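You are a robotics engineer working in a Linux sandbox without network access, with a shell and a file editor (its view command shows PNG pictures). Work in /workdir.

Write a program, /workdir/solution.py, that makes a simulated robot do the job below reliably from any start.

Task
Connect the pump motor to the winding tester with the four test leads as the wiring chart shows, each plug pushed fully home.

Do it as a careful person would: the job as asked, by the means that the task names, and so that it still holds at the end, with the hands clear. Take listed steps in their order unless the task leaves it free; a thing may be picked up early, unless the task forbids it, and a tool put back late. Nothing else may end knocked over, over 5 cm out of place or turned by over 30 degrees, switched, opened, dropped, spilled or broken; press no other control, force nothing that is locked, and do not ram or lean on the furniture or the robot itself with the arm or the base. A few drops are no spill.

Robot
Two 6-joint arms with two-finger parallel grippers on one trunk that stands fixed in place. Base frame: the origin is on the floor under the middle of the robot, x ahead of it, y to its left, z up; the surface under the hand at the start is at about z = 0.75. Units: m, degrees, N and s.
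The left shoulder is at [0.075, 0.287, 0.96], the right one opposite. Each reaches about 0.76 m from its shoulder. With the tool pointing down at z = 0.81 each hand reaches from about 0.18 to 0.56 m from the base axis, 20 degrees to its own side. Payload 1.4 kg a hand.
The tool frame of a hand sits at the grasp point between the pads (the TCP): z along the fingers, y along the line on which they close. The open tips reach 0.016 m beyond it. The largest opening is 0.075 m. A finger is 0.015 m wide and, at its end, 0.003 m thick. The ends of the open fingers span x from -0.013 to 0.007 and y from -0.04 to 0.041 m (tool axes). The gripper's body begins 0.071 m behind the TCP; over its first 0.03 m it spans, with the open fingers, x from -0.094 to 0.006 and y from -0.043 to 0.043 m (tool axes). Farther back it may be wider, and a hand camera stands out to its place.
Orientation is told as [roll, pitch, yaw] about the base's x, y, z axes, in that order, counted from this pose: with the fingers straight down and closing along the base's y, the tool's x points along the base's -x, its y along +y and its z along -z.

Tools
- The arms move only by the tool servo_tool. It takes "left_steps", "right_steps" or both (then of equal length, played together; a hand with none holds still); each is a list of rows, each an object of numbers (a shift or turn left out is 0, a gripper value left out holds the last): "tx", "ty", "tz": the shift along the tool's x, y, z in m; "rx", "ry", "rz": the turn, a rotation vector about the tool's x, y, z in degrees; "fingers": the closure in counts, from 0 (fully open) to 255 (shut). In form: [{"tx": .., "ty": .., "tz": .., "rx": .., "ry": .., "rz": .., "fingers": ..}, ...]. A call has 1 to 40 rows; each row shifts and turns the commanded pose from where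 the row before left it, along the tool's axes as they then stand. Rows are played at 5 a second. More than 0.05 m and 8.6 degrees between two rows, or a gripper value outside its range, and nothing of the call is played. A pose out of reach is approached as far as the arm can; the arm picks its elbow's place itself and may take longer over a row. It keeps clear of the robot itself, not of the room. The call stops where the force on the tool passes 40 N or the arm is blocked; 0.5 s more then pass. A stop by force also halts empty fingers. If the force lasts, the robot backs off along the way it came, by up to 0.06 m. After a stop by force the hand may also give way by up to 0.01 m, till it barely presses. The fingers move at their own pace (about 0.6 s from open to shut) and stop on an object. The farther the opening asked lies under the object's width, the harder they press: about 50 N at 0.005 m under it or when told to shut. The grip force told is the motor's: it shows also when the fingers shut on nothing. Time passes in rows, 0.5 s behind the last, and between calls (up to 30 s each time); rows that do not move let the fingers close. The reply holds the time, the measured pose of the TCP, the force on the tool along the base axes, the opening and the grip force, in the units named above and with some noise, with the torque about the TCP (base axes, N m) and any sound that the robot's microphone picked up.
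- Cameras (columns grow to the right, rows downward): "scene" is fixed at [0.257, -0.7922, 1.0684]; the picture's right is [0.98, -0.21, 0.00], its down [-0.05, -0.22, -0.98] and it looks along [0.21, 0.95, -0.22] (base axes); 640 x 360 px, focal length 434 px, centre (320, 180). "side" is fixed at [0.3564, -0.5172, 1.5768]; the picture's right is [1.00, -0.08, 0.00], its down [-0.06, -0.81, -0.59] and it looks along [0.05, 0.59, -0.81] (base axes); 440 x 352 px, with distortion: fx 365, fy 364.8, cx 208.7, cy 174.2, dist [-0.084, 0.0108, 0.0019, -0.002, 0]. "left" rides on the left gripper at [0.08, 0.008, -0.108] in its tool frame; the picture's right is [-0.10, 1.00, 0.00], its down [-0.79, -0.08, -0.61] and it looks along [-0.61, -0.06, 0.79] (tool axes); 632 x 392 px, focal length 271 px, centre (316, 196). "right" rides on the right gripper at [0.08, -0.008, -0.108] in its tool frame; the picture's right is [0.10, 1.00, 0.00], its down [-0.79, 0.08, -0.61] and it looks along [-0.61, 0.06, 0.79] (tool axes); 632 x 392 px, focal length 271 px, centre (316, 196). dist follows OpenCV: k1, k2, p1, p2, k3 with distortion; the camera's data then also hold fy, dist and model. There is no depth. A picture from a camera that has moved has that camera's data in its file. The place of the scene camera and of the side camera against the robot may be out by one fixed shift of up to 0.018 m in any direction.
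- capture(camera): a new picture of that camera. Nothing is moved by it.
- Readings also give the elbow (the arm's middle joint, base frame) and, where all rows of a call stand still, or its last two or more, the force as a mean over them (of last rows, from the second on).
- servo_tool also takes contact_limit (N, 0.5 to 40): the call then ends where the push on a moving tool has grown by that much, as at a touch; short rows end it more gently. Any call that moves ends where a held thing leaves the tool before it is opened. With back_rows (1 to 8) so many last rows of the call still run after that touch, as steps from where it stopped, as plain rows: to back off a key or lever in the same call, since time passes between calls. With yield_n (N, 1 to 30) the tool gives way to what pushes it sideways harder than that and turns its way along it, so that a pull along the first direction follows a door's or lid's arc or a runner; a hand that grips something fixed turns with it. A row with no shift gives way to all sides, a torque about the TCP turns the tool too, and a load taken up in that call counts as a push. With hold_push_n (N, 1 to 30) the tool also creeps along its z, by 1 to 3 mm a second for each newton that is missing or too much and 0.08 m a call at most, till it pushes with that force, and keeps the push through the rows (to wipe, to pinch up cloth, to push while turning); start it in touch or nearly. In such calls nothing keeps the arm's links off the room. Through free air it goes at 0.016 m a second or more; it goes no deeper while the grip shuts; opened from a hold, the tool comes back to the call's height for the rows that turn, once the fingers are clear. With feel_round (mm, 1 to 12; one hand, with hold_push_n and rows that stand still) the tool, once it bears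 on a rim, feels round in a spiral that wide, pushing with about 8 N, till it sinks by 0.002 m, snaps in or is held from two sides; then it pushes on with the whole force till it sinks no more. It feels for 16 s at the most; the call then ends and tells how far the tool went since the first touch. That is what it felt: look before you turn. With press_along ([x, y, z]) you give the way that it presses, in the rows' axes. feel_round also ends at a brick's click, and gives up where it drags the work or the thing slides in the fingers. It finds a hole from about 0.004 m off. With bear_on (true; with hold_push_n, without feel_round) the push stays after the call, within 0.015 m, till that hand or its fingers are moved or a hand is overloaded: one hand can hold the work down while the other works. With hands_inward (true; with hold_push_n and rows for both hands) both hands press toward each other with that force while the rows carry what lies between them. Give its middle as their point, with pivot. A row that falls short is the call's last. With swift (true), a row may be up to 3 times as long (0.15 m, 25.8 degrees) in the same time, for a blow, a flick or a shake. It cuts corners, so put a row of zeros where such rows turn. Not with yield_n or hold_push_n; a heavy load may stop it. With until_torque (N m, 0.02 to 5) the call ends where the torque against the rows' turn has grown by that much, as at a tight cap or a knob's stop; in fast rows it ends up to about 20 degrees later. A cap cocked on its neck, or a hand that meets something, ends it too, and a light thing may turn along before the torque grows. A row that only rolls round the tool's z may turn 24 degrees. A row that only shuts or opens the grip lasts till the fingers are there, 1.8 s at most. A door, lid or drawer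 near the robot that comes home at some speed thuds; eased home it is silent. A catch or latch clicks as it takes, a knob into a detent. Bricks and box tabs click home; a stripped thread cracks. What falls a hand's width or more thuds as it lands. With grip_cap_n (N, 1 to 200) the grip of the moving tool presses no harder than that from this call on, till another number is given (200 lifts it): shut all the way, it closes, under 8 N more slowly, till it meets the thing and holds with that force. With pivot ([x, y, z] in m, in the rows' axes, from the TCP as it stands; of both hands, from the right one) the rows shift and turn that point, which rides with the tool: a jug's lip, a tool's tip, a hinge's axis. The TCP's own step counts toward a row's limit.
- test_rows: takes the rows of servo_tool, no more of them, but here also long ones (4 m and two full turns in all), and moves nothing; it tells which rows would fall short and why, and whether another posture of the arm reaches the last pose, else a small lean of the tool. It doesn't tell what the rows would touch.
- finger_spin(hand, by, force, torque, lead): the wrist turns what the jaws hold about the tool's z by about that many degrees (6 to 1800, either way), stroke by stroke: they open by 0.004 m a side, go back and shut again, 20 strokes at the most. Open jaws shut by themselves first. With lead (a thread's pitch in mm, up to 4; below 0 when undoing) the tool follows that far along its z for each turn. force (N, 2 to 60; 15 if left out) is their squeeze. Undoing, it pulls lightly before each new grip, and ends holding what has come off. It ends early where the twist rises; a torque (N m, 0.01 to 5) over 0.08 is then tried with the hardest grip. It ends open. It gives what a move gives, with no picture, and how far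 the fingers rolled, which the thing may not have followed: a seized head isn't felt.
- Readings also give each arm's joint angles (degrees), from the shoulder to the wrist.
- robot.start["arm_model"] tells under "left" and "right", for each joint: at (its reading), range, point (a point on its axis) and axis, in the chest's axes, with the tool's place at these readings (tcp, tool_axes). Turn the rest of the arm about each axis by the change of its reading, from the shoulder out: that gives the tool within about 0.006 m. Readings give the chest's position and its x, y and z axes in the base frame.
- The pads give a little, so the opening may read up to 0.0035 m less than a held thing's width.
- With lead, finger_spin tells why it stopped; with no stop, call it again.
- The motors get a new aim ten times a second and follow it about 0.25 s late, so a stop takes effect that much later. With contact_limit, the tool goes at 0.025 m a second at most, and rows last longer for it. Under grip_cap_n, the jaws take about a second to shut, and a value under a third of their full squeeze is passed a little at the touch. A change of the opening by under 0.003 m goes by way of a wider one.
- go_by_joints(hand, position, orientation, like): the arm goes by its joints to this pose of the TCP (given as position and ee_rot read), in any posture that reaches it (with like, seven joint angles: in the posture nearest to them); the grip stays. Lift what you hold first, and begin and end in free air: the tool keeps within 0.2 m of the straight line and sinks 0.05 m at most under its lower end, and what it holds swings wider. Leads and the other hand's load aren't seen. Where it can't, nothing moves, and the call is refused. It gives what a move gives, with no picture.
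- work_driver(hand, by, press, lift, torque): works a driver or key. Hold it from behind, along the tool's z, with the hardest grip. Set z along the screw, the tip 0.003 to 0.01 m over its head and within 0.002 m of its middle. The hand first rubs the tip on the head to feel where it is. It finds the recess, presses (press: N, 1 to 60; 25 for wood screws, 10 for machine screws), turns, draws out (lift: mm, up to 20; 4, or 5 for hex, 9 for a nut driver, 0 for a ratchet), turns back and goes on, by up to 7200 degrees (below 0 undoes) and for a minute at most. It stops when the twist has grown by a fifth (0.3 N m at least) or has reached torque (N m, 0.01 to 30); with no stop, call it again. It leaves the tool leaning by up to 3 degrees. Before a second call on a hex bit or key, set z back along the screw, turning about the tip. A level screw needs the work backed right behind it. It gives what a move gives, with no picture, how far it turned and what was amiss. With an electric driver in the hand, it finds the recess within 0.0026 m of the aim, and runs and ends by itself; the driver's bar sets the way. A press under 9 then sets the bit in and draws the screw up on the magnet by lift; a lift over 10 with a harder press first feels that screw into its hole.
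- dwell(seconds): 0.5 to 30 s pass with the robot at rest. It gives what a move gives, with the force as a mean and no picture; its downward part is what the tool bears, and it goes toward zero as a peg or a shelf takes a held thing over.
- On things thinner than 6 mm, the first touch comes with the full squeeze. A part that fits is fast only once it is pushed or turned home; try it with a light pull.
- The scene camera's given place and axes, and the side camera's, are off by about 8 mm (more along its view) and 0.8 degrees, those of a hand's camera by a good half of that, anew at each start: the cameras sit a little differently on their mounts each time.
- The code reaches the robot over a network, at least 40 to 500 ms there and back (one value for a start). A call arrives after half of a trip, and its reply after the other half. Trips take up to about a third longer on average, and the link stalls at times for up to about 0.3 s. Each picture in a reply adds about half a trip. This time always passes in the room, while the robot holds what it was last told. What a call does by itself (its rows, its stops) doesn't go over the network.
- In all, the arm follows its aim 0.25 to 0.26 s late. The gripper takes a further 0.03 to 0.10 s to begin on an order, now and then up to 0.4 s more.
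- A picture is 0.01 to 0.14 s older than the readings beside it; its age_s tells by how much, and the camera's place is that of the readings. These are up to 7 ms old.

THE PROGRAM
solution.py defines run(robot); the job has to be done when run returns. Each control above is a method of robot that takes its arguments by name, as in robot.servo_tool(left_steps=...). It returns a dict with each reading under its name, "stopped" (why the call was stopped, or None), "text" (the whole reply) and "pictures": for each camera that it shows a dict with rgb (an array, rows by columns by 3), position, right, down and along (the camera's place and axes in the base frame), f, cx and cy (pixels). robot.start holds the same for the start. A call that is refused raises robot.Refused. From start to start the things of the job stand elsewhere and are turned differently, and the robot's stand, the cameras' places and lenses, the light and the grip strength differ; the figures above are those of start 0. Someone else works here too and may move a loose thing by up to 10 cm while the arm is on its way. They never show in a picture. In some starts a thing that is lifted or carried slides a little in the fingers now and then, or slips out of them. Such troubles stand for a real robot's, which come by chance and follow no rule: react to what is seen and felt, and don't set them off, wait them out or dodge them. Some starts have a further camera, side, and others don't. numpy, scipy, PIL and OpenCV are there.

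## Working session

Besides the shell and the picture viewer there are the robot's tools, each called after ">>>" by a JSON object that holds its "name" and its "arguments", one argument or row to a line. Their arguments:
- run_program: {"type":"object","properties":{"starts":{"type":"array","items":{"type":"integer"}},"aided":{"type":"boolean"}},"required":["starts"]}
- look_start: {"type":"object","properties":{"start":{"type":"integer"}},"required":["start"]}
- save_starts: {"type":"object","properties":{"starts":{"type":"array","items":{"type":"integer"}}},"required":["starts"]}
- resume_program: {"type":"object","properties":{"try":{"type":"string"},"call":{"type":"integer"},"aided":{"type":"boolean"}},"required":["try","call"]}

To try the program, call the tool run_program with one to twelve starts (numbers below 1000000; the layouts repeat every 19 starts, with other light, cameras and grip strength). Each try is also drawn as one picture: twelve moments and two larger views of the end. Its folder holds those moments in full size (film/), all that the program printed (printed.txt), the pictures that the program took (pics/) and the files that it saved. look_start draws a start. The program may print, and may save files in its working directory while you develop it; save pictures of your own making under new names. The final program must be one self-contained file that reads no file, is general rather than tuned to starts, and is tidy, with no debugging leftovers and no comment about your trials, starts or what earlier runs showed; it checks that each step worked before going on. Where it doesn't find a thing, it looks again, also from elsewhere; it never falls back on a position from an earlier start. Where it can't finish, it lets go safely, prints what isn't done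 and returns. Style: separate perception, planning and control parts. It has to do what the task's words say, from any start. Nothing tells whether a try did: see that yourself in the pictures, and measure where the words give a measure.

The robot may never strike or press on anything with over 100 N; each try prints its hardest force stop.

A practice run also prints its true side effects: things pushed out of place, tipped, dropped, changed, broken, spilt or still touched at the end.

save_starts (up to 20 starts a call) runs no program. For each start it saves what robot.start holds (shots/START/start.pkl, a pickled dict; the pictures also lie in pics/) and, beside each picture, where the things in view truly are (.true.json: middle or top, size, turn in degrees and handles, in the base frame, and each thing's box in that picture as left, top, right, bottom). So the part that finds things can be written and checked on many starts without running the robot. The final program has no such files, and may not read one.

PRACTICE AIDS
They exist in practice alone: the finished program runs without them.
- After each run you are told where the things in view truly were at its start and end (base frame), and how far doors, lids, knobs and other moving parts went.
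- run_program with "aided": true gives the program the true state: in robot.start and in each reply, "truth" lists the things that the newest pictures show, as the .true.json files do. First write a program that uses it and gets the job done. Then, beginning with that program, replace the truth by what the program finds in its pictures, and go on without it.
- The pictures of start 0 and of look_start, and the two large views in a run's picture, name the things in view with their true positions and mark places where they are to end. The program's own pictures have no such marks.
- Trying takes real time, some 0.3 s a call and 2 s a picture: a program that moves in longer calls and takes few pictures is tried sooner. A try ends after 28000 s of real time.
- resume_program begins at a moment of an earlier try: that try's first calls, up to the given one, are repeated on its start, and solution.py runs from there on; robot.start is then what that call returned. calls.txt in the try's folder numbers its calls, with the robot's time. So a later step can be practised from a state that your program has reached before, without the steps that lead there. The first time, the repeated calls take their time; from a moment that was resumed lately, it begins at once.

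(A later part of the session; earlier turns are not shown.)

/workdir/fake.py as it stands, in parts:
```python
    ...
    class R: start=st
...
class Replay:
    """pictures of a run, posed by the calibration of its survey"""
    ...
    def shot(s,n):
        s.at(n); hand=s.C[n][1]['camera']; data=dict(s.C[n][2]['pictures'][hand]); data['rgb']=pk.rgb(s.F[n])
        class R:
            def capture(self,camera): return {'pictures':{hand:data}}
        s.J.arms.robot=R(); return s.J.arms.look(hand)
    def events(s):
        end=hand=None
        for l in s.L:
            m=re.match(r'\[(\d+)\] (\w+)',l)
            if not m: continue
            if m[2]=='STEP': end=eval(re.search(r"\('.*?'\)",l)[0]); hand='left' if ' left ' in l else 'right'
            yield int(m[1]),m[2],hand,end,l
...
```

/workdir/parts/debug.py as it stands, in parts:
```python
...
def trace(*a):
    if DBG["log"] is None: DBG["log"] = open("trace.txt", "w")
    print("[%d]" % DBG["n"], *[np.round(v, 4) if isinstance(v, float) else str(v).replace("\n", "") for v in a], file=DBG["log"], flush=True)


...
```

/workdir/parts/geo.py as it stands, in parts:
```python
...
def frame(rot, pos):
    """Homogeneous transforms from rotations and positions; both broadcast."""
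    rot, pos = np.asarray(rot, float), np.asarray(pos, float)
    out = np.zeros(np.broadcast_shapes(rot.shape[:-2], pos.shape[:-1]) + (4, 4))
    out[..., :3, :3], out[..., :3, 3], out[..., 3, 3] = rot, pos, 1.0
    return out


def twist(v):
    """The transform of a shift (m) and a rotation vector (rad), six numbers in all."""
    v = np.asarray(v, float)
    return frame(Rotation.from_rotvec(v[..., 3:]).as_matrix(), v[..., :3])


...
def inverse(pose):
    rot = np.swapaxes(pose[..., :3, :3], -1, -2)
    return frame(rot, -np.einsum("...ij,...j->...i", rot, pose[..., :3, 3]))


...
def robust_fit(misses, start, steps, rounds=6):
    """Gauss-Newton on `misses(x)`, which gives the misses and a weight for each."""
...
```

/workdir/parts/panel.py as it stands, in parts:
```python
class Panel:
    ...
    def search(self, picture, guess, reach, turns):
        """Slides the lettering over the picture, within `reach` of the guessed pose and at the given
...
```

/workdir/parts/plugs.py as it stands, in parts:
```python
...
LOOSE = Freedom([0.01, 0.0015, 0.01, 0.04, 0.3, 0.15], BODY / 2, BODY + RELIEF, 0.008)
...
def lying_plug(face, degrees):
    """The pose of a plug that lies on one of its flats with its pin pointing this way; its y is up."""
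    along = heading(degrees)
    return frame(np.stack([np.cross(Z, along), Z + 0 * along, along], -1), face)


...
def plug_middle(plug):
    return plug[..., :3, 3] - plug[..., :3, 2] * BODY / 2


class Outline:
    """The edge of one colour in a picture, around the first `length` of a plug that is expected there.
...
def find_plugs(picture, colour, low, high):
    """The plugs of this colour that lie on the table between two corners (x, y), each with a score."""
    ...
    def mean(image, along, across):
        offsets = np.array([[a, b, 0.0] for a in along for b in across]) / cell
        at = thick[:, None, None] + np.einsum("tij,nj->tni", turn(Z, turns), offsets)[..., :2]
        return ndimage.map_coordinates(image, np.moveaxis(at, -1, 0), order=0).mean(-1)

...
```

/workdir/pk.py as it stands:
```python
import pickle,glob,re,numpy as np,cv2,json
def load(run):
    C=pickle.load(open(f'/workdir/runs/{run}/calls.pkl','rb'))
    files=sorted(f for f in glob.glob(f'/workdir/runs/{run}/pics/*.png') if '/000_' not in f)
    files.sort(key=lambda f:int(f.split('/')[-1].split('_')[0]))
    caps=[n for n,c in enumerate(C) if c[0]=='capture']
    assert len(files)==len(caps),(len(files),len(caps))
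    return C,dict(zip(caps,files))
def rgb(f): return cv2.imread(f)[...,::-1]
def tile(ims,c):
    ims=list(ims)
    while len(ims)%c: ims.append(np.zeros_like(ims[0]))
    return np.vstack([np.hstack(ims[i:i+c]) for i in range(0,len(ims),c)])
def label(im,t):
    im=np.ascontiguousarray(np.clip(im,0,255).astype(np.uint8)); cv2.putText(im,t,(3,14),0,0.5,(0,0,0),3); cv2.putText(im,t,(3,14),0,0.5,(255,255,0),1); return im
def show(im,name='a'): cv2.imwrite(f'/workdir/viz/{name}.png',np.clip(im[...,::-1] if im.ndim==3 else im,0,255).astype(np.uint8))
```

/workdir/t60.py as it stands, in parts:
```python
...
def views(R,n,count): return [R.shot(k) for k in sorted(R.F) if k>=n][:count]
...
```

View /workdir/viz/a.png

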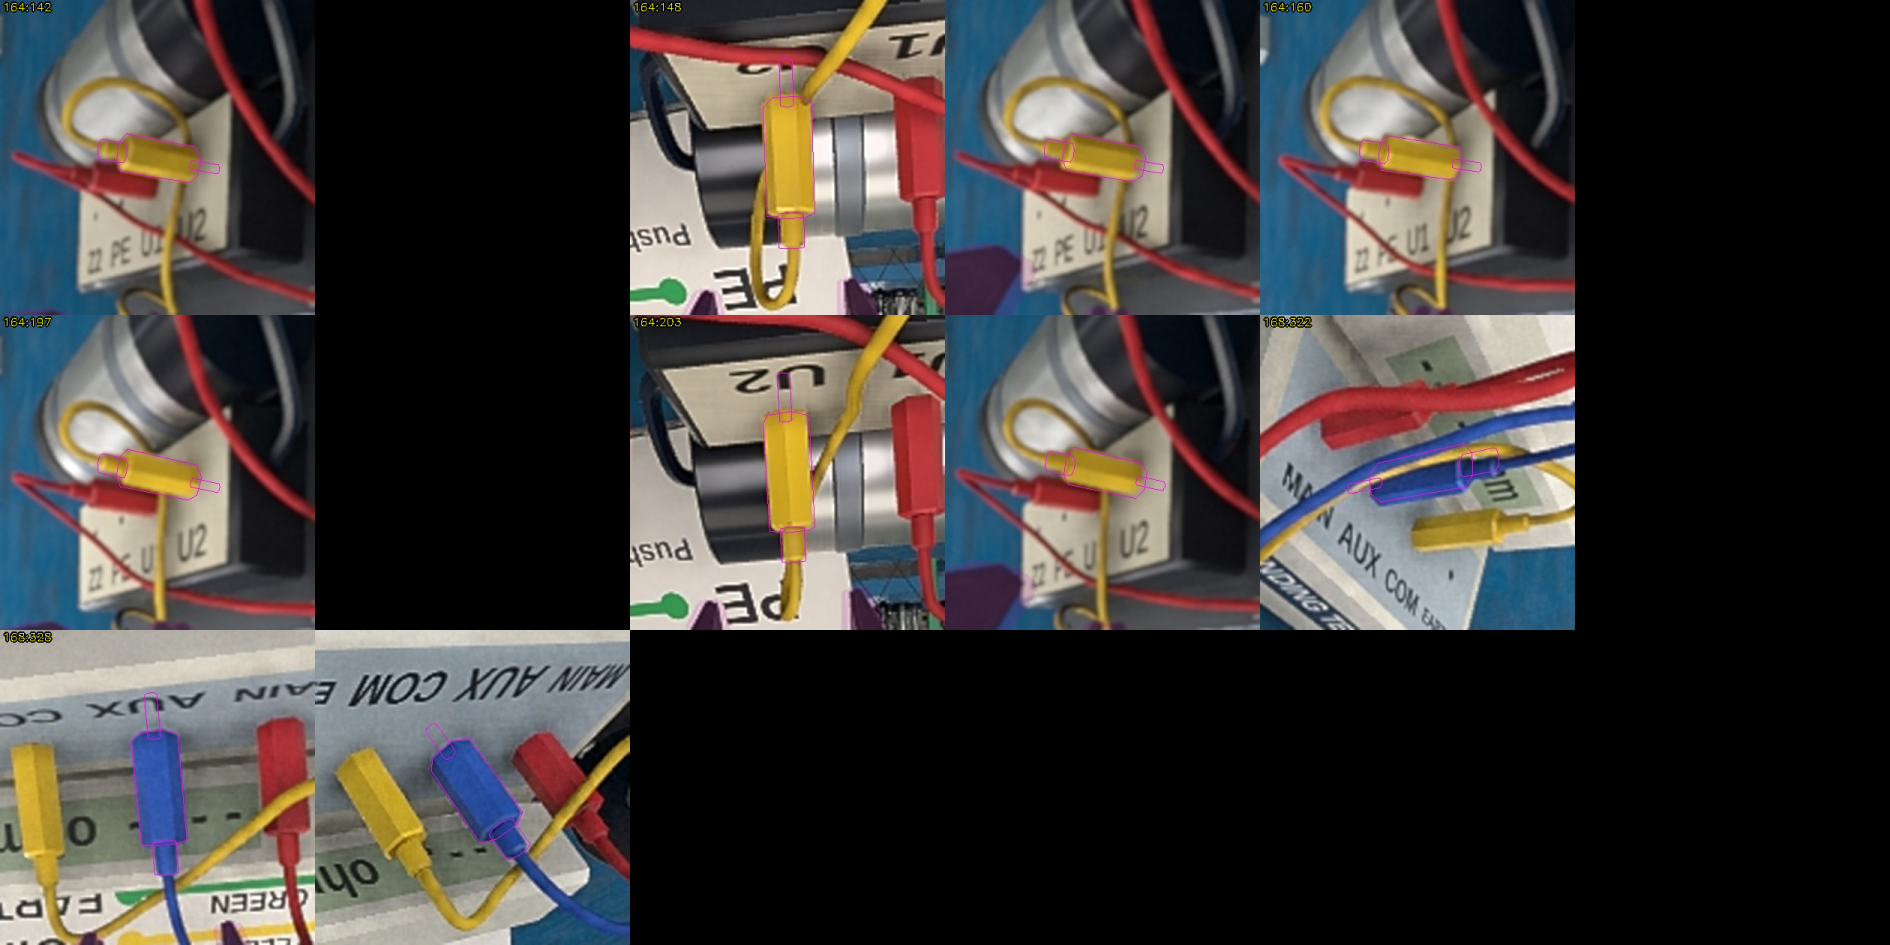

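```bash
cd /workdir; cut -c1-160 parts/ink.py; wc -c parts/ink.py; cat parts/panel.py parts/calib.py; grep -n "^\[171\]" runs/018_start164/trace.txt | cut -c1-250
```

```text
LETTERING = {
    "motor": (
        "eNrF00F2hCAMAND4WGTpEegxupj3uNi8QW9Gb8IR6I4Fz5QkwGh1Ztm6Mco3AYIA/3IRBcwcWEoTEYfzMiUo/A4XiIajOhLtpqx0FkyS"
        "wfqBSTM15kkZ7RgOZmnpbFG2PovawRwFyRI3K2zxq0xSmCs98hglDGUOwuzXk90GezS25sbmHfu89+huhFlIeGYfg92Uubo9ynDHYDBQ"
        "9uDpnbKdWOGnd0yWMGUW75jUqneenm4IUTozy8zUAS8s+PWSOa7FlbdnTy+Y1yaAnoaXTJMs0M9bmc5LMGkqjc2xH8srZnJrgg3Ndxb2"
        "DFNrgizlwExnNZp7E2TbXjLZe8iS8MgiDoZJkvBIGUymAciFhGHEKEnqOqbtVzYsLuhuYbaNEX0ThcaIir4LTn4ejuo/1Vk8sHoDZTVa"
        "pDNXDPzWGNAGO3YsCrYeC+kuuAxeo7+/fgAIVToY"),
    "tester": (
        "eNrt1DFO7DAQBuCx/CQ3yHOBEF9jkcLmKhxhJZpFrISpKHMBjkLhiPZJ7woTUVA+0xnJiplJNssigTgAuIrkL8545lcAftdXy3kLTaPo"
        "W+agqTWzNugMSR+9gH6nyCAE2WTmND+ViAXyR5Z1RPS0Z2gCqJJcF7I5ZiHrhBgO7M6DDru1JmGYjSpdps0RuyFm5h+ACSu+ycT+4m35"
        "nyZmmBGzK2G6MPOwVTQigQXsh4GYDdk0M9tEZmqcGcSZub5fWIUYmcWJZa4XPjCiGJlhhXazMDiw4rg2OO2fAnGDLrOt0a6Y0fb9tATx"
        "uWKWzofimdnrh5pZQ6BmNh7YvZzWCnuNtm3ciJY/oF6T3HRcPvqUpLb25dlzbbatXJmYLvmoIQu7eXm85ZvuGS7MdH7ft5ltrh57YeuK"
        "2zYx2iHsZFjGS54GbhL6eNYHYXW1Mp3lwZiw5rjI6KeZhollOvMhXFww2+rOcmiMrzEkCZKKkhBhh2VPmN3NzJkS15IyyZsn+jTH6FEX"
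        "alSUrHBfvmCG+1XCCnjzzw/+I7wBWd0LQg=="),
}
1184 parts/ink.py


class Panel:
    """The printed socket plate of a device. Its frame lies in the middle of the row of sockets,
    x away from the robot, y to the left, z up."""

    CELL = 0.0005
    NEAR, FAR, HALF_WIDTH, BORDER = -0.040, 0.022, 0.088, 0.008
    DEPTH_SCALE = {"motor": 0.993, "tester": 0.985}

    def __init__(self, name):
        self.name = name
        x = np.arange(self.FAR + self.BORDER - self.CELL / 2, self.NEAR - self.BORDER, -self.CELL)[:, None]
        y = np.arange(self.HALF_WIDTH + self.BORDER - self.CELL / 2, -self.HALF_WIDTH - self.BORDER, -self.CELL)[None]
        self.from_cells = np.array([[0, -self.CELL, x[0, 0]], [-self.CELL, 0, y[0, 0]], [0, 0, 1]])
        self.from_cells[0] *= self.DEPTH_SCALE[name]
        beyond = np.maximum(np.maximum(x - self.FAR, self.NEAR - x), np.abs(y) - self.HALF_WIDTH)
        ink = np.zeros(beyond.shape, np.float32)
        bits = np.unpackbits(np.frombuffer(zlib.decompress(base64.b64decode(LETTERING[name])), np.uint8))
        ink[98:132, 36:348] = bits.reshape(34, 312)
        for socket_y in SOCKET_Y:
            ink += 0.7 * np.clip((0.0023 - np.hypot(x, y - socket_y)) / self.CELL + 0.5, 0, 1)
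        trusted = beyond < 0.004
        if name == "motor":
            trusted &= x < self.FAR - 0.003
        else:
            trusted &= x > self.NEAR + 0.002
        self.layers = np.dstack([ink, beyond > 0, trusted]).astype(np.float32)

    def search(self, picture, guess, reach, turns):
        """Slides the lettering over the picture, within `reach` of the guessed pose and at the given
        turns from it. Returns the best pose and its correlation."""
        cell = 0.0015
        template = blur(cv2.resize(self.layers[22:-20, 27:-27, 0], None, fx=1 / 3, fy=1 / 3,
                                   interpolation=cv2.INTER_AREA), 0.8)
        middle = self.from_cells @ [26.5 + 1.5 * template.shape[1], 21.5 + 1.5 * template.shape[0], 1]
        pad = np.ceil(np.asarray(reach) / cell).astype(int)
        rows, cols = template.shape + 2 * pad
        x, y = np.meshgrid((rows - 1) / 2 - np.arange(rows), (cols - 1) / 2 - np.arange(cols), indexing="ij")
        grid = np.dstack([x * cell + middle[0], y * cell + middle[1], np.zeros_like(x)])
        grey = picture.rgb.min(2)
        best = (guess, 0.0)
        for degrees in turns:
            pose = guess @ frame(turn(Z, degrees), np.zeros(3))
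            flat = picture.sample(grey, apply(pose, grid))
            paper = cv2.morphologyEx(flat, cv2.MORPH_CLOSE, np.ones((5, 5), np.uint8))
            ink = blur((paper - flat) / (paper + 60.0), 0.6)
            ink[::2, ::2] += 0.02
            score = cv2.matchTemplate(ink, template, cv2.TM_CCOEFF_NORMED)
            at = np.unravel_index(score.argmax(), score.shape)
            if score[at] > best[1]:
                best = (pose @ frame(np.eye(3), np.r_[(pad - at) * cell, 0.0]), float(score[at]))
        return best

    def render(self, picture, in_camera, origin, size):
        """The plate's layers as a window of the picture would show them."""
        centre = (picture.centre - origin) * 2 + 0.5
        lens = np.array([[2 * picture.f, 0, centre[0]], [0, 2 * picture.f, centre[1]], [0, 0, 1]])
        warp = lens @ in_camera[:3, [0, 1, 3]] @ self.from_cells
        smooth = blur(self.layers, max(0.25 * np.linalg.norm(in_camera[:3, 3]) / picture.f / self.CELL, 0.4))
        fine = cv2.warpPerspective(smooth, warp, tuple(int(n) for n in 2 * size))
        return cv2.resize(fine, tuple(int(n) for n in size), interpolation=cv2.INTER_AREA)

    def slide(self, picture, pose, origin, marks, reach):
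        """Turns the plate about the camera, by up to `reach` pixels, until its lettering covers the dark
        marks in a window of the picture."""
        ink = self.render(picture, pose, origin, np.array(marks.shape[::-1]))[..., 0]
        score = cv2.matchTemplate(np.pad(blur(marks, 0.8), reach), blur(ink, 0.8) - blur(ink, 4.0), cv2.TM_CCORR)
        shift = np.array(np.unravel_index(score.argmax(), score.shape))[::-1] - reach
        middle = origin + np.array(ndimage.center_of_mass(ink + 1e-6))[::-1]
        return twist(np.r_[np.zeros(3), np.cross(*unit(picture.rays([middle, middle + shift])))]) @ pose

    def align(self, picture, guess):
        """Refines the plate's pose by comparing its rendering with the picture.
        Returns the pose in the camera's frame, its information matrix and the correlation, or None."""
        pose = start = inverse(picture.pose) @ guess
        outline = np.array([[x, y, 0] for x in (self.NEAR - 0.01, self.FAR + 0.01) for y in (-0.1, 0.1)])
        corners = picture.pixels(apply(pose, outline))
        origin = np.clip(corners.min(0) - 10, 0, picture.size).astype(int)
        end = np.clip(corners.max(0) + 10, 0, picture.size).astype(int)
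        if (end - origin).min() < 24:
            return None
        window = np.s_[origin[1]:end[1], origin[0]:end[0]]
        rgb, per_mm = picture.rgb[window], 0.001 * picture.f / np.linalg.norm(pose[:3, 3])
        rays = picture.rays(np.dstack(np.meshgrid(np.arange(origin[0], end[0]), np.arange(origin[1], end[1]))))
        stroke = np.ones((2 * int(2.5 * per_mm) + 3,) * 2, np.uint8)
        paper = cv2.morphologyEx(blur(rgb.min(2), 0.7), cv2.MORPH_CLOSE, stroke)
        coloured = blur(rgb.min(2), 0.7) < 0.5 * blur(rgb.max(2), 0.7) - 8
        marks = (paper - blur(rgb.min(2), 0.7)) / (paper + 60.0) * (picture.free[window] & ~grow(coloured, 2))
        pose = self.slide(picture, pose, origin, marks, int(3 + 8 * per_mm))
        steepness = np.clip(-2 * unit(pose[:3, 3]) @ pose[:3, 2], 0.4, 1.0)
        for sigma in (1.8 * per_mm * steepness, 1.0 * per_mm * steepness, 0.7, 0.7):
            layers = self.render(picture, pose, origin, end - origin)
            trusted = (layers[..., 2] > 0.5) & picture.free[window]
            inner = trusted & ~grow(layers[..., 1] > 0.2, sigma + 1.5)
            if inner.sum() < 300:
                return None
            hidden = inner & ((paper < 0.55 * np.percentile(paper[inner], 75)) | coloured)
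            use = trusted & ~grow(hidden, 1.5 + 2 * per_mm) & ~(grow(hidden, 2 + 7 * per_mm) & ~inner)
            if (use & inner).sum() < 300:
                return None
            weight = use.astype(np.float32)[..., None]

            def local(image, width):
                return blur(image * weight, width) / (blur(weight, width) + 1e-4)

            wide = 5.0 * per_mm + sigma
            light = local(rgb.mean(2, keepdims=True), wide) + 10.0
            seen = ((local(rgb, sigma) - local(rgb, wide)) / light)[use]
            for _ in range(3):
                model = blur(self.render(picture, pose, origin, end - origin)[..., :2], 0.7)
                slope_v, slope_u = np.gradient(model, axis=(0, 1))
                flow = self.flow(picture, pose, rays)
                stack = np.concatenate([model[..., None], slope_u[..., None] * flow[..., None, 0, :]
                                        + slope_v[..., None] * flow[..., None, 1, :]], -1)
                stack = stack.reshape(stack.shape[:2] + (14,)).astype(np.float32)
                stack = (local(stack, sigma) - local(stack, wide))[use].reshape(-1, 2, 7).astype(float)
                paints = np.linalg.lstsq(stack[..., 0], seen, rcond=None)[0]
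                fitted = stack[..., 0] @ paints
                miss = seen - fitted
                spread = np.zeros(use.shape, np.float32)
                spread[use] = (miss ** 2).mean(1)
                spread = local(spread[..., None], 2.0 * per_mm)[use][:, 0]
                trust = 1.0 / (spread + 2.0 * np.median(spread) + 1e-5)
                jacobian = -np.einsum("nlk,lc->nck", stack[..., 1:], paints)
                weighted = jacobian * trust[:, None, None] / (30.0 * max(sigma, 1.0) ** 2)
                information = np.einsum("nck,ncj->kj", weighted, jacobian)
                prior = np.diag(1.0 / np.array([0.02, 0.02, 0.02, 0.06, 0.06, 0.06]) ** 2)
                pull = np.einsum("nck,nc->k", weighted, miss) - prior @ untwist(inverse(start) @ pose)
                pose = pose @ twist(np.linalg.solve(information + prior, pull))
        ink, rim = stack[inner[use], :, 0].T
        shade = seen[inner[use]].mean(1)
        ink, shade = (v - rim * (rim @ v) / (rim @ rim + 1e-9) for v in (ink, shade))
        return (pose, information, -np.corrcoef(shade, ink)[0, 1]) if ink.std() > 0.02 else None

    @staticmethod
    def flow(picture, pose, rays):
        """How the plate's image moves (pixels) at each ray with a small twist of the plate."""
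        depth = pose[:3, 3] @ pose[:3, 2] / np.minimum(rays @ pose[:3, 2], -0.02)
        points = (rays * depth[..., None] - pose[:3, 3]) @ pose[:3, :3]
        rows = (np.eye(3)[:2] - rays[..., :2, None] * Z) * (picture.f / depth)[..., None, None] @ pose[:3, :3]
        return np.concatenate([rows, np.cross(points[..., None, :], rows)], -1)


class Calibration:
    """Where the hands, their cameras and the two devices really are.

    Each arm has unknown joint offsets, a sag under the hand's weight, a shift of its readings and
    a seat of its camera. These and the devices' places are fitted to all that was seen."""

    ARM_SPREAD = np.r_[[1.6] * 6, [2.0] * 6, [0.003] * 3, [0.0045] * 3, [0.008] * 3]
    ARM_MEAN = np.r_[[0.0] * 6, 0.0, 1.5, 2.8, 6.0, 11.5, 5.0, 0.0, 0.0, 0.006, [0.0] * 6]
    PLATE_NOISE = np.diag(np.array([0.0007, 0.001, 0.0007, 0.006, 0.01, 0.004]) ** 2)

    def __init__(self, kinematics, mounts):
        self.kinematics, self.mounts = kinematics, mounts
        self.arms = {hand: self.ARM_MEAN.copy() for hand in HANDS}
        self.places = {}
        self.plates = {hand: [] for hand in HANDS}
        self.tips = {}

    def true_joints(self, hand, q):
        return q + self.arms[hand][:6] + self.arms[hand][6:12] * self.kinematics[hand].levers(q)

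    def tool(self, hand, q):
        """The tool's pose at these joint readings."""
        return shifted(self.kinematics[hand].forward(self.true_joints(hand, q)), self.arms[hand][12:15])

    def joints(self, hand, tool):
        """The joint readings at which the tool has this pose, and their distance from the limits."""
        q, margin = self.kinematics[hand].solve(shifted(tool, -self.arms[hand][12:15]))
        first = 2 * q - self.true_joints(hand, q)
        read = first + q - self.true_joints(hand, first)
        return read, np.minimum(margin + 2.0, self.kinematics[hand].margin(read))

    def mount(self, hand):
        """The camera's pose in the tool's frame."""
        return self.mounts[hand] @ twist(self.arms[hand][15:])

    def device(self, name):
        return frame(turn(Z, np.degrees(self.places[name][3])), self.places[name][:3])

    def add_plate(self, hand, q, name, in_camera, information):
        if name not in self.places:
            pose = self.tool(hand, q) @ self.mount(hand) @ in_camera
            self.places[name] = np.r_[pose[:3, 3], np.radians(azimuth(pose[:3, 0]))]
        spread = np.linalg.inv(information + 100 * np.eye(6)) + self.PLATE_NOISE
        self.plates[hand].append((q, name, in_camera, np.linalg.inv(np.linalg.cholesky(spread))))

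    def add_tips(self, hand, points, rays):
        """Points of the fingers were seen along these rays of the hand's camera."""
        self.tips[hand] = (points, rays)

    def fit(self):
        names, size = list(self.places), len(self.ARM_MEAN)

        def misses(x):
            self.arms = dict(zip(HANDS, x[:2 * size].reshape(2, -1)))
            self.places = dict(zip(names, x[2 * size:].reshape(-1, 4)))
            sure = [(self.arms[hand] - self.ARM_MEAN) / self.ARM_SPREAD for hand in HANDS]
            sure.append([(self.places[name][2] - TABLE - PLATE_HEIGHT[name]) / 0.001 for name in names])
            sure = np.concatenate(sure)
            found = np.concatenate([part for hand in HANDS for part in self.misses(hand)] + [[]])
            return np.r_[sure, found], np.r_[np.ones(len(sure)), 1 / np.sqrt(1 + (found / 2) ** 2)]

        start = np.concatenate([self.arms[hand] for hand in HANDS] + [self.places[name] for name in names])
        steps = np.r_[self.ARM_SPREAD, self.ARM_SPREAD, [0.01] * 4 * len(names)] * 0.01
        misses(robust_fit(misses, start, steps, rounds=2))

    def misses(self, hand):
        if self.plates[hand]:
            q, names, in_camera, whiten = zip(*self.plates[hand])
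            devices = {name: inverse(self.device(name)) for name in self.places}
            seen = self.tool(hand, np.array(q)) @ self.mount(hand) @ np.array(in_camera)
            yield np.einsum("nij,nj->ni", whiten, untwist(np.array([devices[n] for n in names]) @ seen)).ravel()
        if hand in self.tips:
            points, rays = self.tips[hand]
            seen = apply(inverse(self.mount(hand)), points)
            yield (seen[:, :2] / seen[:, 2:] - rays[:, :2]).ravel() / 0.002
312:[171]   servo ['left'] 6  t 354.1 [([0.5811, 0.1852, 0.8879], [0.7, -0.7, -0.1], 0.0125)]  ['heard: pop', 'stops so far: 1, the hardest at 40 N']
313:[171] PULLED [34.8531 -8.0664 56.9386]
```

```bash
cd /workdir; cat > t67.py <<'E'
"""true inclination at pick, swing at the socket, outcome"""
import sys,glob,pickle,re,numpy as np
rows=[]
for run in sorted(sum((glob.glob(f'runs/{p}*') for p in sys.argv[1:]),[])):
    C=pickle.load(open(run+'/calls.pkl','rb')); L=open(run+'/trace.txt').read().split('\n')
    cur=None
    for l in L:
        m=re.match(r'\[(\d+)\] (\w+)',l)
        if not m: continue
        n=int(m[1])
        if m[2]=='STEP':
            end=eval(re.search(r"\('.*?'\)",l)[0]); p=np.array(re.search(r'\[([^\]]*)\] [-\d]',l[5:])[1].split(),float)
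            cur=dict(run=run[5:],n=n,end=end,hand='L' if ' left ' in l else 'R',p=p,move=not l.strip().endswith('False'),inc=None,swing=None,miss=0,out=''); rows.append(cur)
        elif m[2] in('FETCH',): cur=None
        elif cur is None: continue
        elif m[2]=='hover':
            T=[t for t in C[n][2].get('truth',[]) if t['name']==cur['end'][0]+' test plug']
            if T: t=min(T,key=lambda t:np.linalg.norm(np.array(t['centre'])-cur['p'])); cur['inc']=90-t['tilt']; cur['z']=t['centre'][2]
            cur['ang']=float(l.split()[-1])
        elif m[2]=='hold':
            T=[t for k in (n-1,n) for t in C[k][2].get('truth',[]) if t['name']==cur['end'][0]+' test plug' and t['centre'][2]>0.822]
            if T and cur['swing'] is None: cur['swing']=T[0]['tilt']
        elif m[2]=='MISSED': cur['miss']+=1
        elif m[2] in('HOME','SETBACK') and not cur['out']: cur['out']=l.split('] ',1)[1][:40]
print(len(rows))
for r in rows:
    if (r['inc'] or 0)>6 or (r['swing'] or 0)>7 or r['miss']>1: print(r['run'],r['n'],r['end'],r['hand'],'MOVE' if r['move'] else '',r['p'][:2].round(2),'inc',r['inc'],r.get('z'),'ang',r.get('ang'),'swing',r['swing'],'miss',r['miss'],r['out'])
E
python3 t67.py 017 018
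```

```text
225
017_start124 96 ('red', 'tester') R  [0.37 0.23] inc 22 0.76 ang 9.307 swing 16 miss 5 SETBACK the pin does not find its hole
017_start124 304 ('blue', 'motor') L  [ 0.37 -0.2 ] inc 7 0.758 ang 3.0507 swing None miss 0 SETBACK the plug sits badly in the finge
017_start124 327 ('blue', 'tester') R  [0.36 0.22] inc 0 0.757 ang 0.2943 swing 1 miss 2 HOME ('blue', 'tester')
017_start131 92 ('red', 'tester') R  [ 0.43 -0.02] inc 14 0.759 ang 11.7852 swing 14 miss 5 SETBACK the pin does not find its hole
017_start131 254 ('yellow', 'tester') R  [ 0.41 -0.01] inc 21 0.76 ang 18.6631 swing None miss 0 SETBACK the plug has been moved
017_start131 261 ('yellow', 'tester') R  [ 0.41 -0.01] inc 21 0.76 ang 16.2927 swing None miss 0 SETBACK the plug has been moved
017_start131 300 ('yellow', 'tester') R  [ 0.4  -0.05] inc 13 0.759 ang 8.8995 swing 5 miss 0 HOME ('yellow', 'tester')
017_start131 532 ('yellow', 'motor') L  [0.44 0.23] inc 19 0.759 ang 15.4893 swing None miss 0 SETBACK the plug has been moved
017_start131 539 ('yellow', 'motor') L  [0.44 0.23] inc 19 0.759 ang 16.1619 swing None miss 0 SETBACK the plug has been moved
017_start131 561 ('yellow', 'motor') L  [0.44 0.18] inc 19 0.759 ang 172.6588 swing None miss 0 SETBACK the plug has been moved
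017_start131 583 ('yellow', 'motor') L  [0.44 0.18] inc 19 0.759 ang 172.0898 swing None miss 0 SETBACK the plug has been moved
017_start131 623 ('yellow', 'motor') L  [0.36 0.24] inc 17 0.759 ang 10.5367 swing 18 miss 5 SETBACK the pin does not find its hole
017_start138 112 ('yellow', 'motor') L  [0.42 0.33] inc 0 0.757 ang 0.9577 swing 15 miss 0 SETBACK the plug has slid in the fingers
017_start138 140 ('yellow', 'motor') L  [0.41 0.19] inc 21 0.76 ang 6.2295 swing 3 miss 0 HOME ('yellow', 'motor')
017_start138 376 ('green', 'tester') R  [ 0.38 -0.2 ] inc 12 0.758 ang 1.0921 swing 12 miss 5 SETBACK the pin does not find its hole
017_start138 454 ('green', 'tester') R MOVE [ 0.42 -0.14] inc 7 0.758 ang 5.1737 swing None miss 0 
017_start138 518 ('green', 'motor') L  [0.44 0.01] inc 25 0.761 ang 25.2942 swing None miss 0 SETBACK the plug has been moved
017_start138 525 ('green', 'motor') L  [0.44 0.02] inc 26 0.761 ang 26.0605 swing None miss 0 SETBACK the plug has been moved
017_start138 564 ('green', 'motor') L  [0.4  0.13] inc 14 0.759 ang 7.03 swing 10 miss 2 HOME ('green', 'motor')
017_start139 148 ('yellow', 'tester') L MOVE [0.43 0.27] inc 24 0.761 ang 13.3473 swing None miss 0 
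017_start140 224 ('blue', 'motor') L  [0.33 0.17] inc 0 0.756 ang 1.3037 swing 1 miss 5 SETBACK the pin does not find its hole
017_start140 298 ('blue', 'motor') L  [0.42 0.22] inc 1 0.757 ang 0.9182 swing 3 miss 3 HOME ('blue', 'motor')
017_start160 187 ('yellow', 'motor') L  [0.33 0.1 ] inc 8 0.759 ang 3.6645 swing 2 miss 0 HOME ('yellow', 'motor')
017_start160 407 ('green', 'motor') R  [ 0.4  -0.21] inc 21 0.76 ang 19.0528 swing None miss 0 SETBACK the plug has been moved
017_start160 414 ('green', 'motor') R  [ 0.4  -0.21] inc 21 0.76 ang 20.8961 swing None miss 0 SETBACK the plug has been moved
018_start163 89 ('yellow', 'motor') L  [0.4  0.11] inc 0 0.756 ang 0.972 swing 3 miss 2 HOME ('yellow', 'motor')
018_start166 108 ('yellow', 'motor') L  [0.41 0.33] inc 19 0.759 ang 8.949 swing 23 miss 5 SETBACK the pin does not find its hole
```

```bash
cd /workdir; cat > t68.py <<'E'
"""dataset: pictures before each pick with the true inclination"""
from fake import *
out=[]
for run in sorted(sum((glob.glob(f'runs/{p}*') for p in sys.argv[1:]),[])):
    run=run[5:]
    try: R=Replay(run)
    except Exception as e: print(run,e); continue
    for n,kind,hand,end,l in R.events():
        if kind=='STEP':
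            step=n; p=np.array(re.search(r'\[([^\]]*)\] [-\d]',l[5:])[1].split(),float); az=float(re.search(r'\] ([-\d.]+) \[',l)[1])
        if kind=='hover':
            T=[t for t in R.C[n][2].get('truth',[]) if t['name']==end[0]+' test plug']
            if not T: continue
            t=min(T,key=lambda t:np.linalg.norm(np.array(t['centre'])-p))
            looks=[]; k=step
            while R.C[k][0]=='capture' or (R.C[k][0]=='servo_tool' and 'left_steps' in R.C[k][1] and 'right_steps' in R.C[k][1]):
                if R.C[k][0]=='capture': looks.append(k)
                k-=1
            out.append((run,end,hand,looks[::-1],n,p,az,90-t['tilt'],np.array(t['centre'])))
pickle.dump(out,open('inc.pkl','wb')); print(len(out),sum(o[7]>6 for o in out),Counter(len(o[3]) for o in out))
E
python3 t68.py 013 016 017 018
```

```text
521 46 Counter({2: 491, 1: 18, 4: 5, 6: 4, 12: 2, 10: 1})
```

```bash
cd /workdir; cat > t69.py <<'E'
from fake import *
import random
D=pickle.load(open('inc.pkl','rb')); random.seed(1)
D=[d for d in D if d[7]>6 or random.random()<0.25]
def joint(pictures,colour,guess,slack,pitch):
    freedom=LOOSE._replace(spread=[0.004,0.004,0.004,pitch,0.3,0.15])
    outlines = [Outline(picture, colour, guess, freedom.length) for picture in pictures]
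    spread = np.concatenate([freedom.spread] + [[0.5, slack * o.scale, slack * o.scale] for o in outlines])
    pivot = frame(np.eye(3), -freedom.pivot * Z)
    def pose(x): return guess @ pivot @ twist(x[:6]) @ inverse(pivot)
    def misses(x):
        found = np.concatenate([outline.misses(pose(x), own[0], own[1:]) for outline, own in zip(outlines, x[6:].reshape(-1, 3))])
        return np.r_[x / spread, found / 0.0012], np.r_[np.ones(len(x)), 1 / (1 + (found / gate) ** 2) ** 2]
    x = np.zeros(len(spread))
    for gate in np.geomspace(freedom.gate, 0.001, 4):
        x = robust_fit(misses, x, np.r_[[1e-5] * 3, [1e-3] * 3, [0.01] * 3 * len(outlines)], rounds=3)
    return pose(x)
inc=lambda P:np.degrees(np.arcsin(-P[2,2]))
R=None; res=[]
for run,end,hand,looks,n,p,az,true,centre in D:
    if R is None or R.run!=run: R=Replay(run)
    H=R.shot(n); plug=lying_plug(p,az); place=plug_middle(plug)
    found=[f for f,_ in find_plugs(H,end[0],place-0.06,place+0.06)]
    if not found: continue
    g=min(found,key=lambda f:np.linalg.norm(plug_middle(f)-place))
    if np.linalg.norm(plug_middle(g)-place)>0.014: continue
    seen=[]
    for k in looks:
        P=R.shot(k); f=[(s,f) for f,s in find_plugs(P,end[0],place-0.04,place+0.04) if np.linalg.norm(plug_middle(f)-place)<0.014]
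        if f: seen.append((f[0][0],P,f[0][1]))
    seen.sort(key=lambda s:-s[0]); views=[s[1] for s in seen]
    a=joint([H],end[0],g,0.0004,0.3); b=joint([H]+views[:1],end[0],g,0.003,0.3); c=joint([H]+views,end[0],g,0.003,0.3); d=joint([H]+views,end[0],g,0.0004,0.3)
    e=joint(views,end[0],plug,0.003,0.3) if views else a
    res.append((true,len(views),*[inc(v) for v in (a,b,c,d,e)]))
    if true>6 or abs(inc(c)-true)>6: print(run,n,true,len(views),np.round(res[-1][2:]),flush=True)
res=np.array(res)
for name,m in (('flat',res[:,0]<=6),('inclined',res[:,0]>6)):
    err=res[m,2:]-res[m,:1]; print(name,m.sum(),'mean',err.mean(0).round(1),'std',err.std(0).round(1),'max',np.abs(err).max(0).round(1))
E
python3 t69.py
```

```text
013_start113 305 23 2 [17. 20. 22. 21. 22.]
013_start119 155 19 2 [19. 20. 20. 20. 19.]
013_start119 340 20 2 [10.  9. 23. 23. 22.]
013_start119 393 50 1 [37. 13. 13.  1. -6.]
013_start120 159 7 2 [1. 8. 8. 9. 7.]
013_start122 431 18 2 [16. 19. 19. 19. 15.]
013_start122 506 23 1 [ 9. 13. 13. 15. -2.]
016_start131 235 18 2 [19. 21. 19. 20. 16.]
016_start138 80 13 2 [16. 15. 12. 11. 10.]
016_start139 173 14 2 [10. 13. 19. 18. 19.]
016_start139 347 10 2 [12. 22. 22. 22. 23.]
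016_start141 247 17 2 [17. 20. 19. 19. 17.]
016_start141 334 21 2 [17. 19. 19. 18.  1.]
016_start141 491 -8 2 [-5. -3. -1.  0. -2.]
016_start141 556 -8 2 [-13.   2.   2.  -1.   0.]
017_start124 99 22 2 [19. 23. 23. 23. 21.]
017_start124 306 7 1 [31.  4.  4.  3.  2.]
017_start131 95 14 2 [14. 15. 14. 14. 13.]
017_start131 257 21 2 [19. 21. 20. 20. 20.]
017_start131 264 21 2 [19. 21. 21. 21. 22.]
017_start131 303 13 2 [15. 13. 13. 13.  7.]
017_start131 535 19 2 [14. 20. 19. 19. 11.]
017_start131 542 19 2 [16. 20. 18. 19. 13.]
017_start131 626 17 2 [17. 18. 16. 16. 14.]
017_start138 143 21 2 [20. 19. 21. 20. 11.]
017_start138 379 12 2 [13. 10. 11. 10. 11.]
017_start138 457 7 2 [10.  7.  7.  7. -4.]
017_start138 521 25 2 [-11.  27.  26.  26.  24.]
017_start138 528 26 2 [12. 26. 26. 26. 24.]
017_start138 567 14 2 [17. 15. 14. 15. 13.]
017_start139 151 24 2 [15. 22. 22. 22. 22.]
017_start160 132 0 1 [-1. 16. 16. 14. 16.]
017_start160 190 8 2 [12. 11. 10.  9.  5.]
017_start160 410 21 2 [27. 24. 23. 22. 19.]
017_start160 417 21 2 [26. 25. 24. 24. 12.]
018_start161 237 0 1 [-2. 22. 22. 21.  1.]
018_start166 111 19 1 [-4. -4. -4. -3.  1.]
flat 125 mean [ 0.6 -0.2 -0.   0.5 -1.8] std [4.  4.3 3.1 3.2 4. ] max [12.8 22.1 22.  21.4 16.2]
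inclined 33 mean [-3.1 -1.7 -1.4 -1.9 -5.5] std [ 9.7  8.3  8.   9.7 11.4] max [35.7 37.  37.  49.2 56.4]
```

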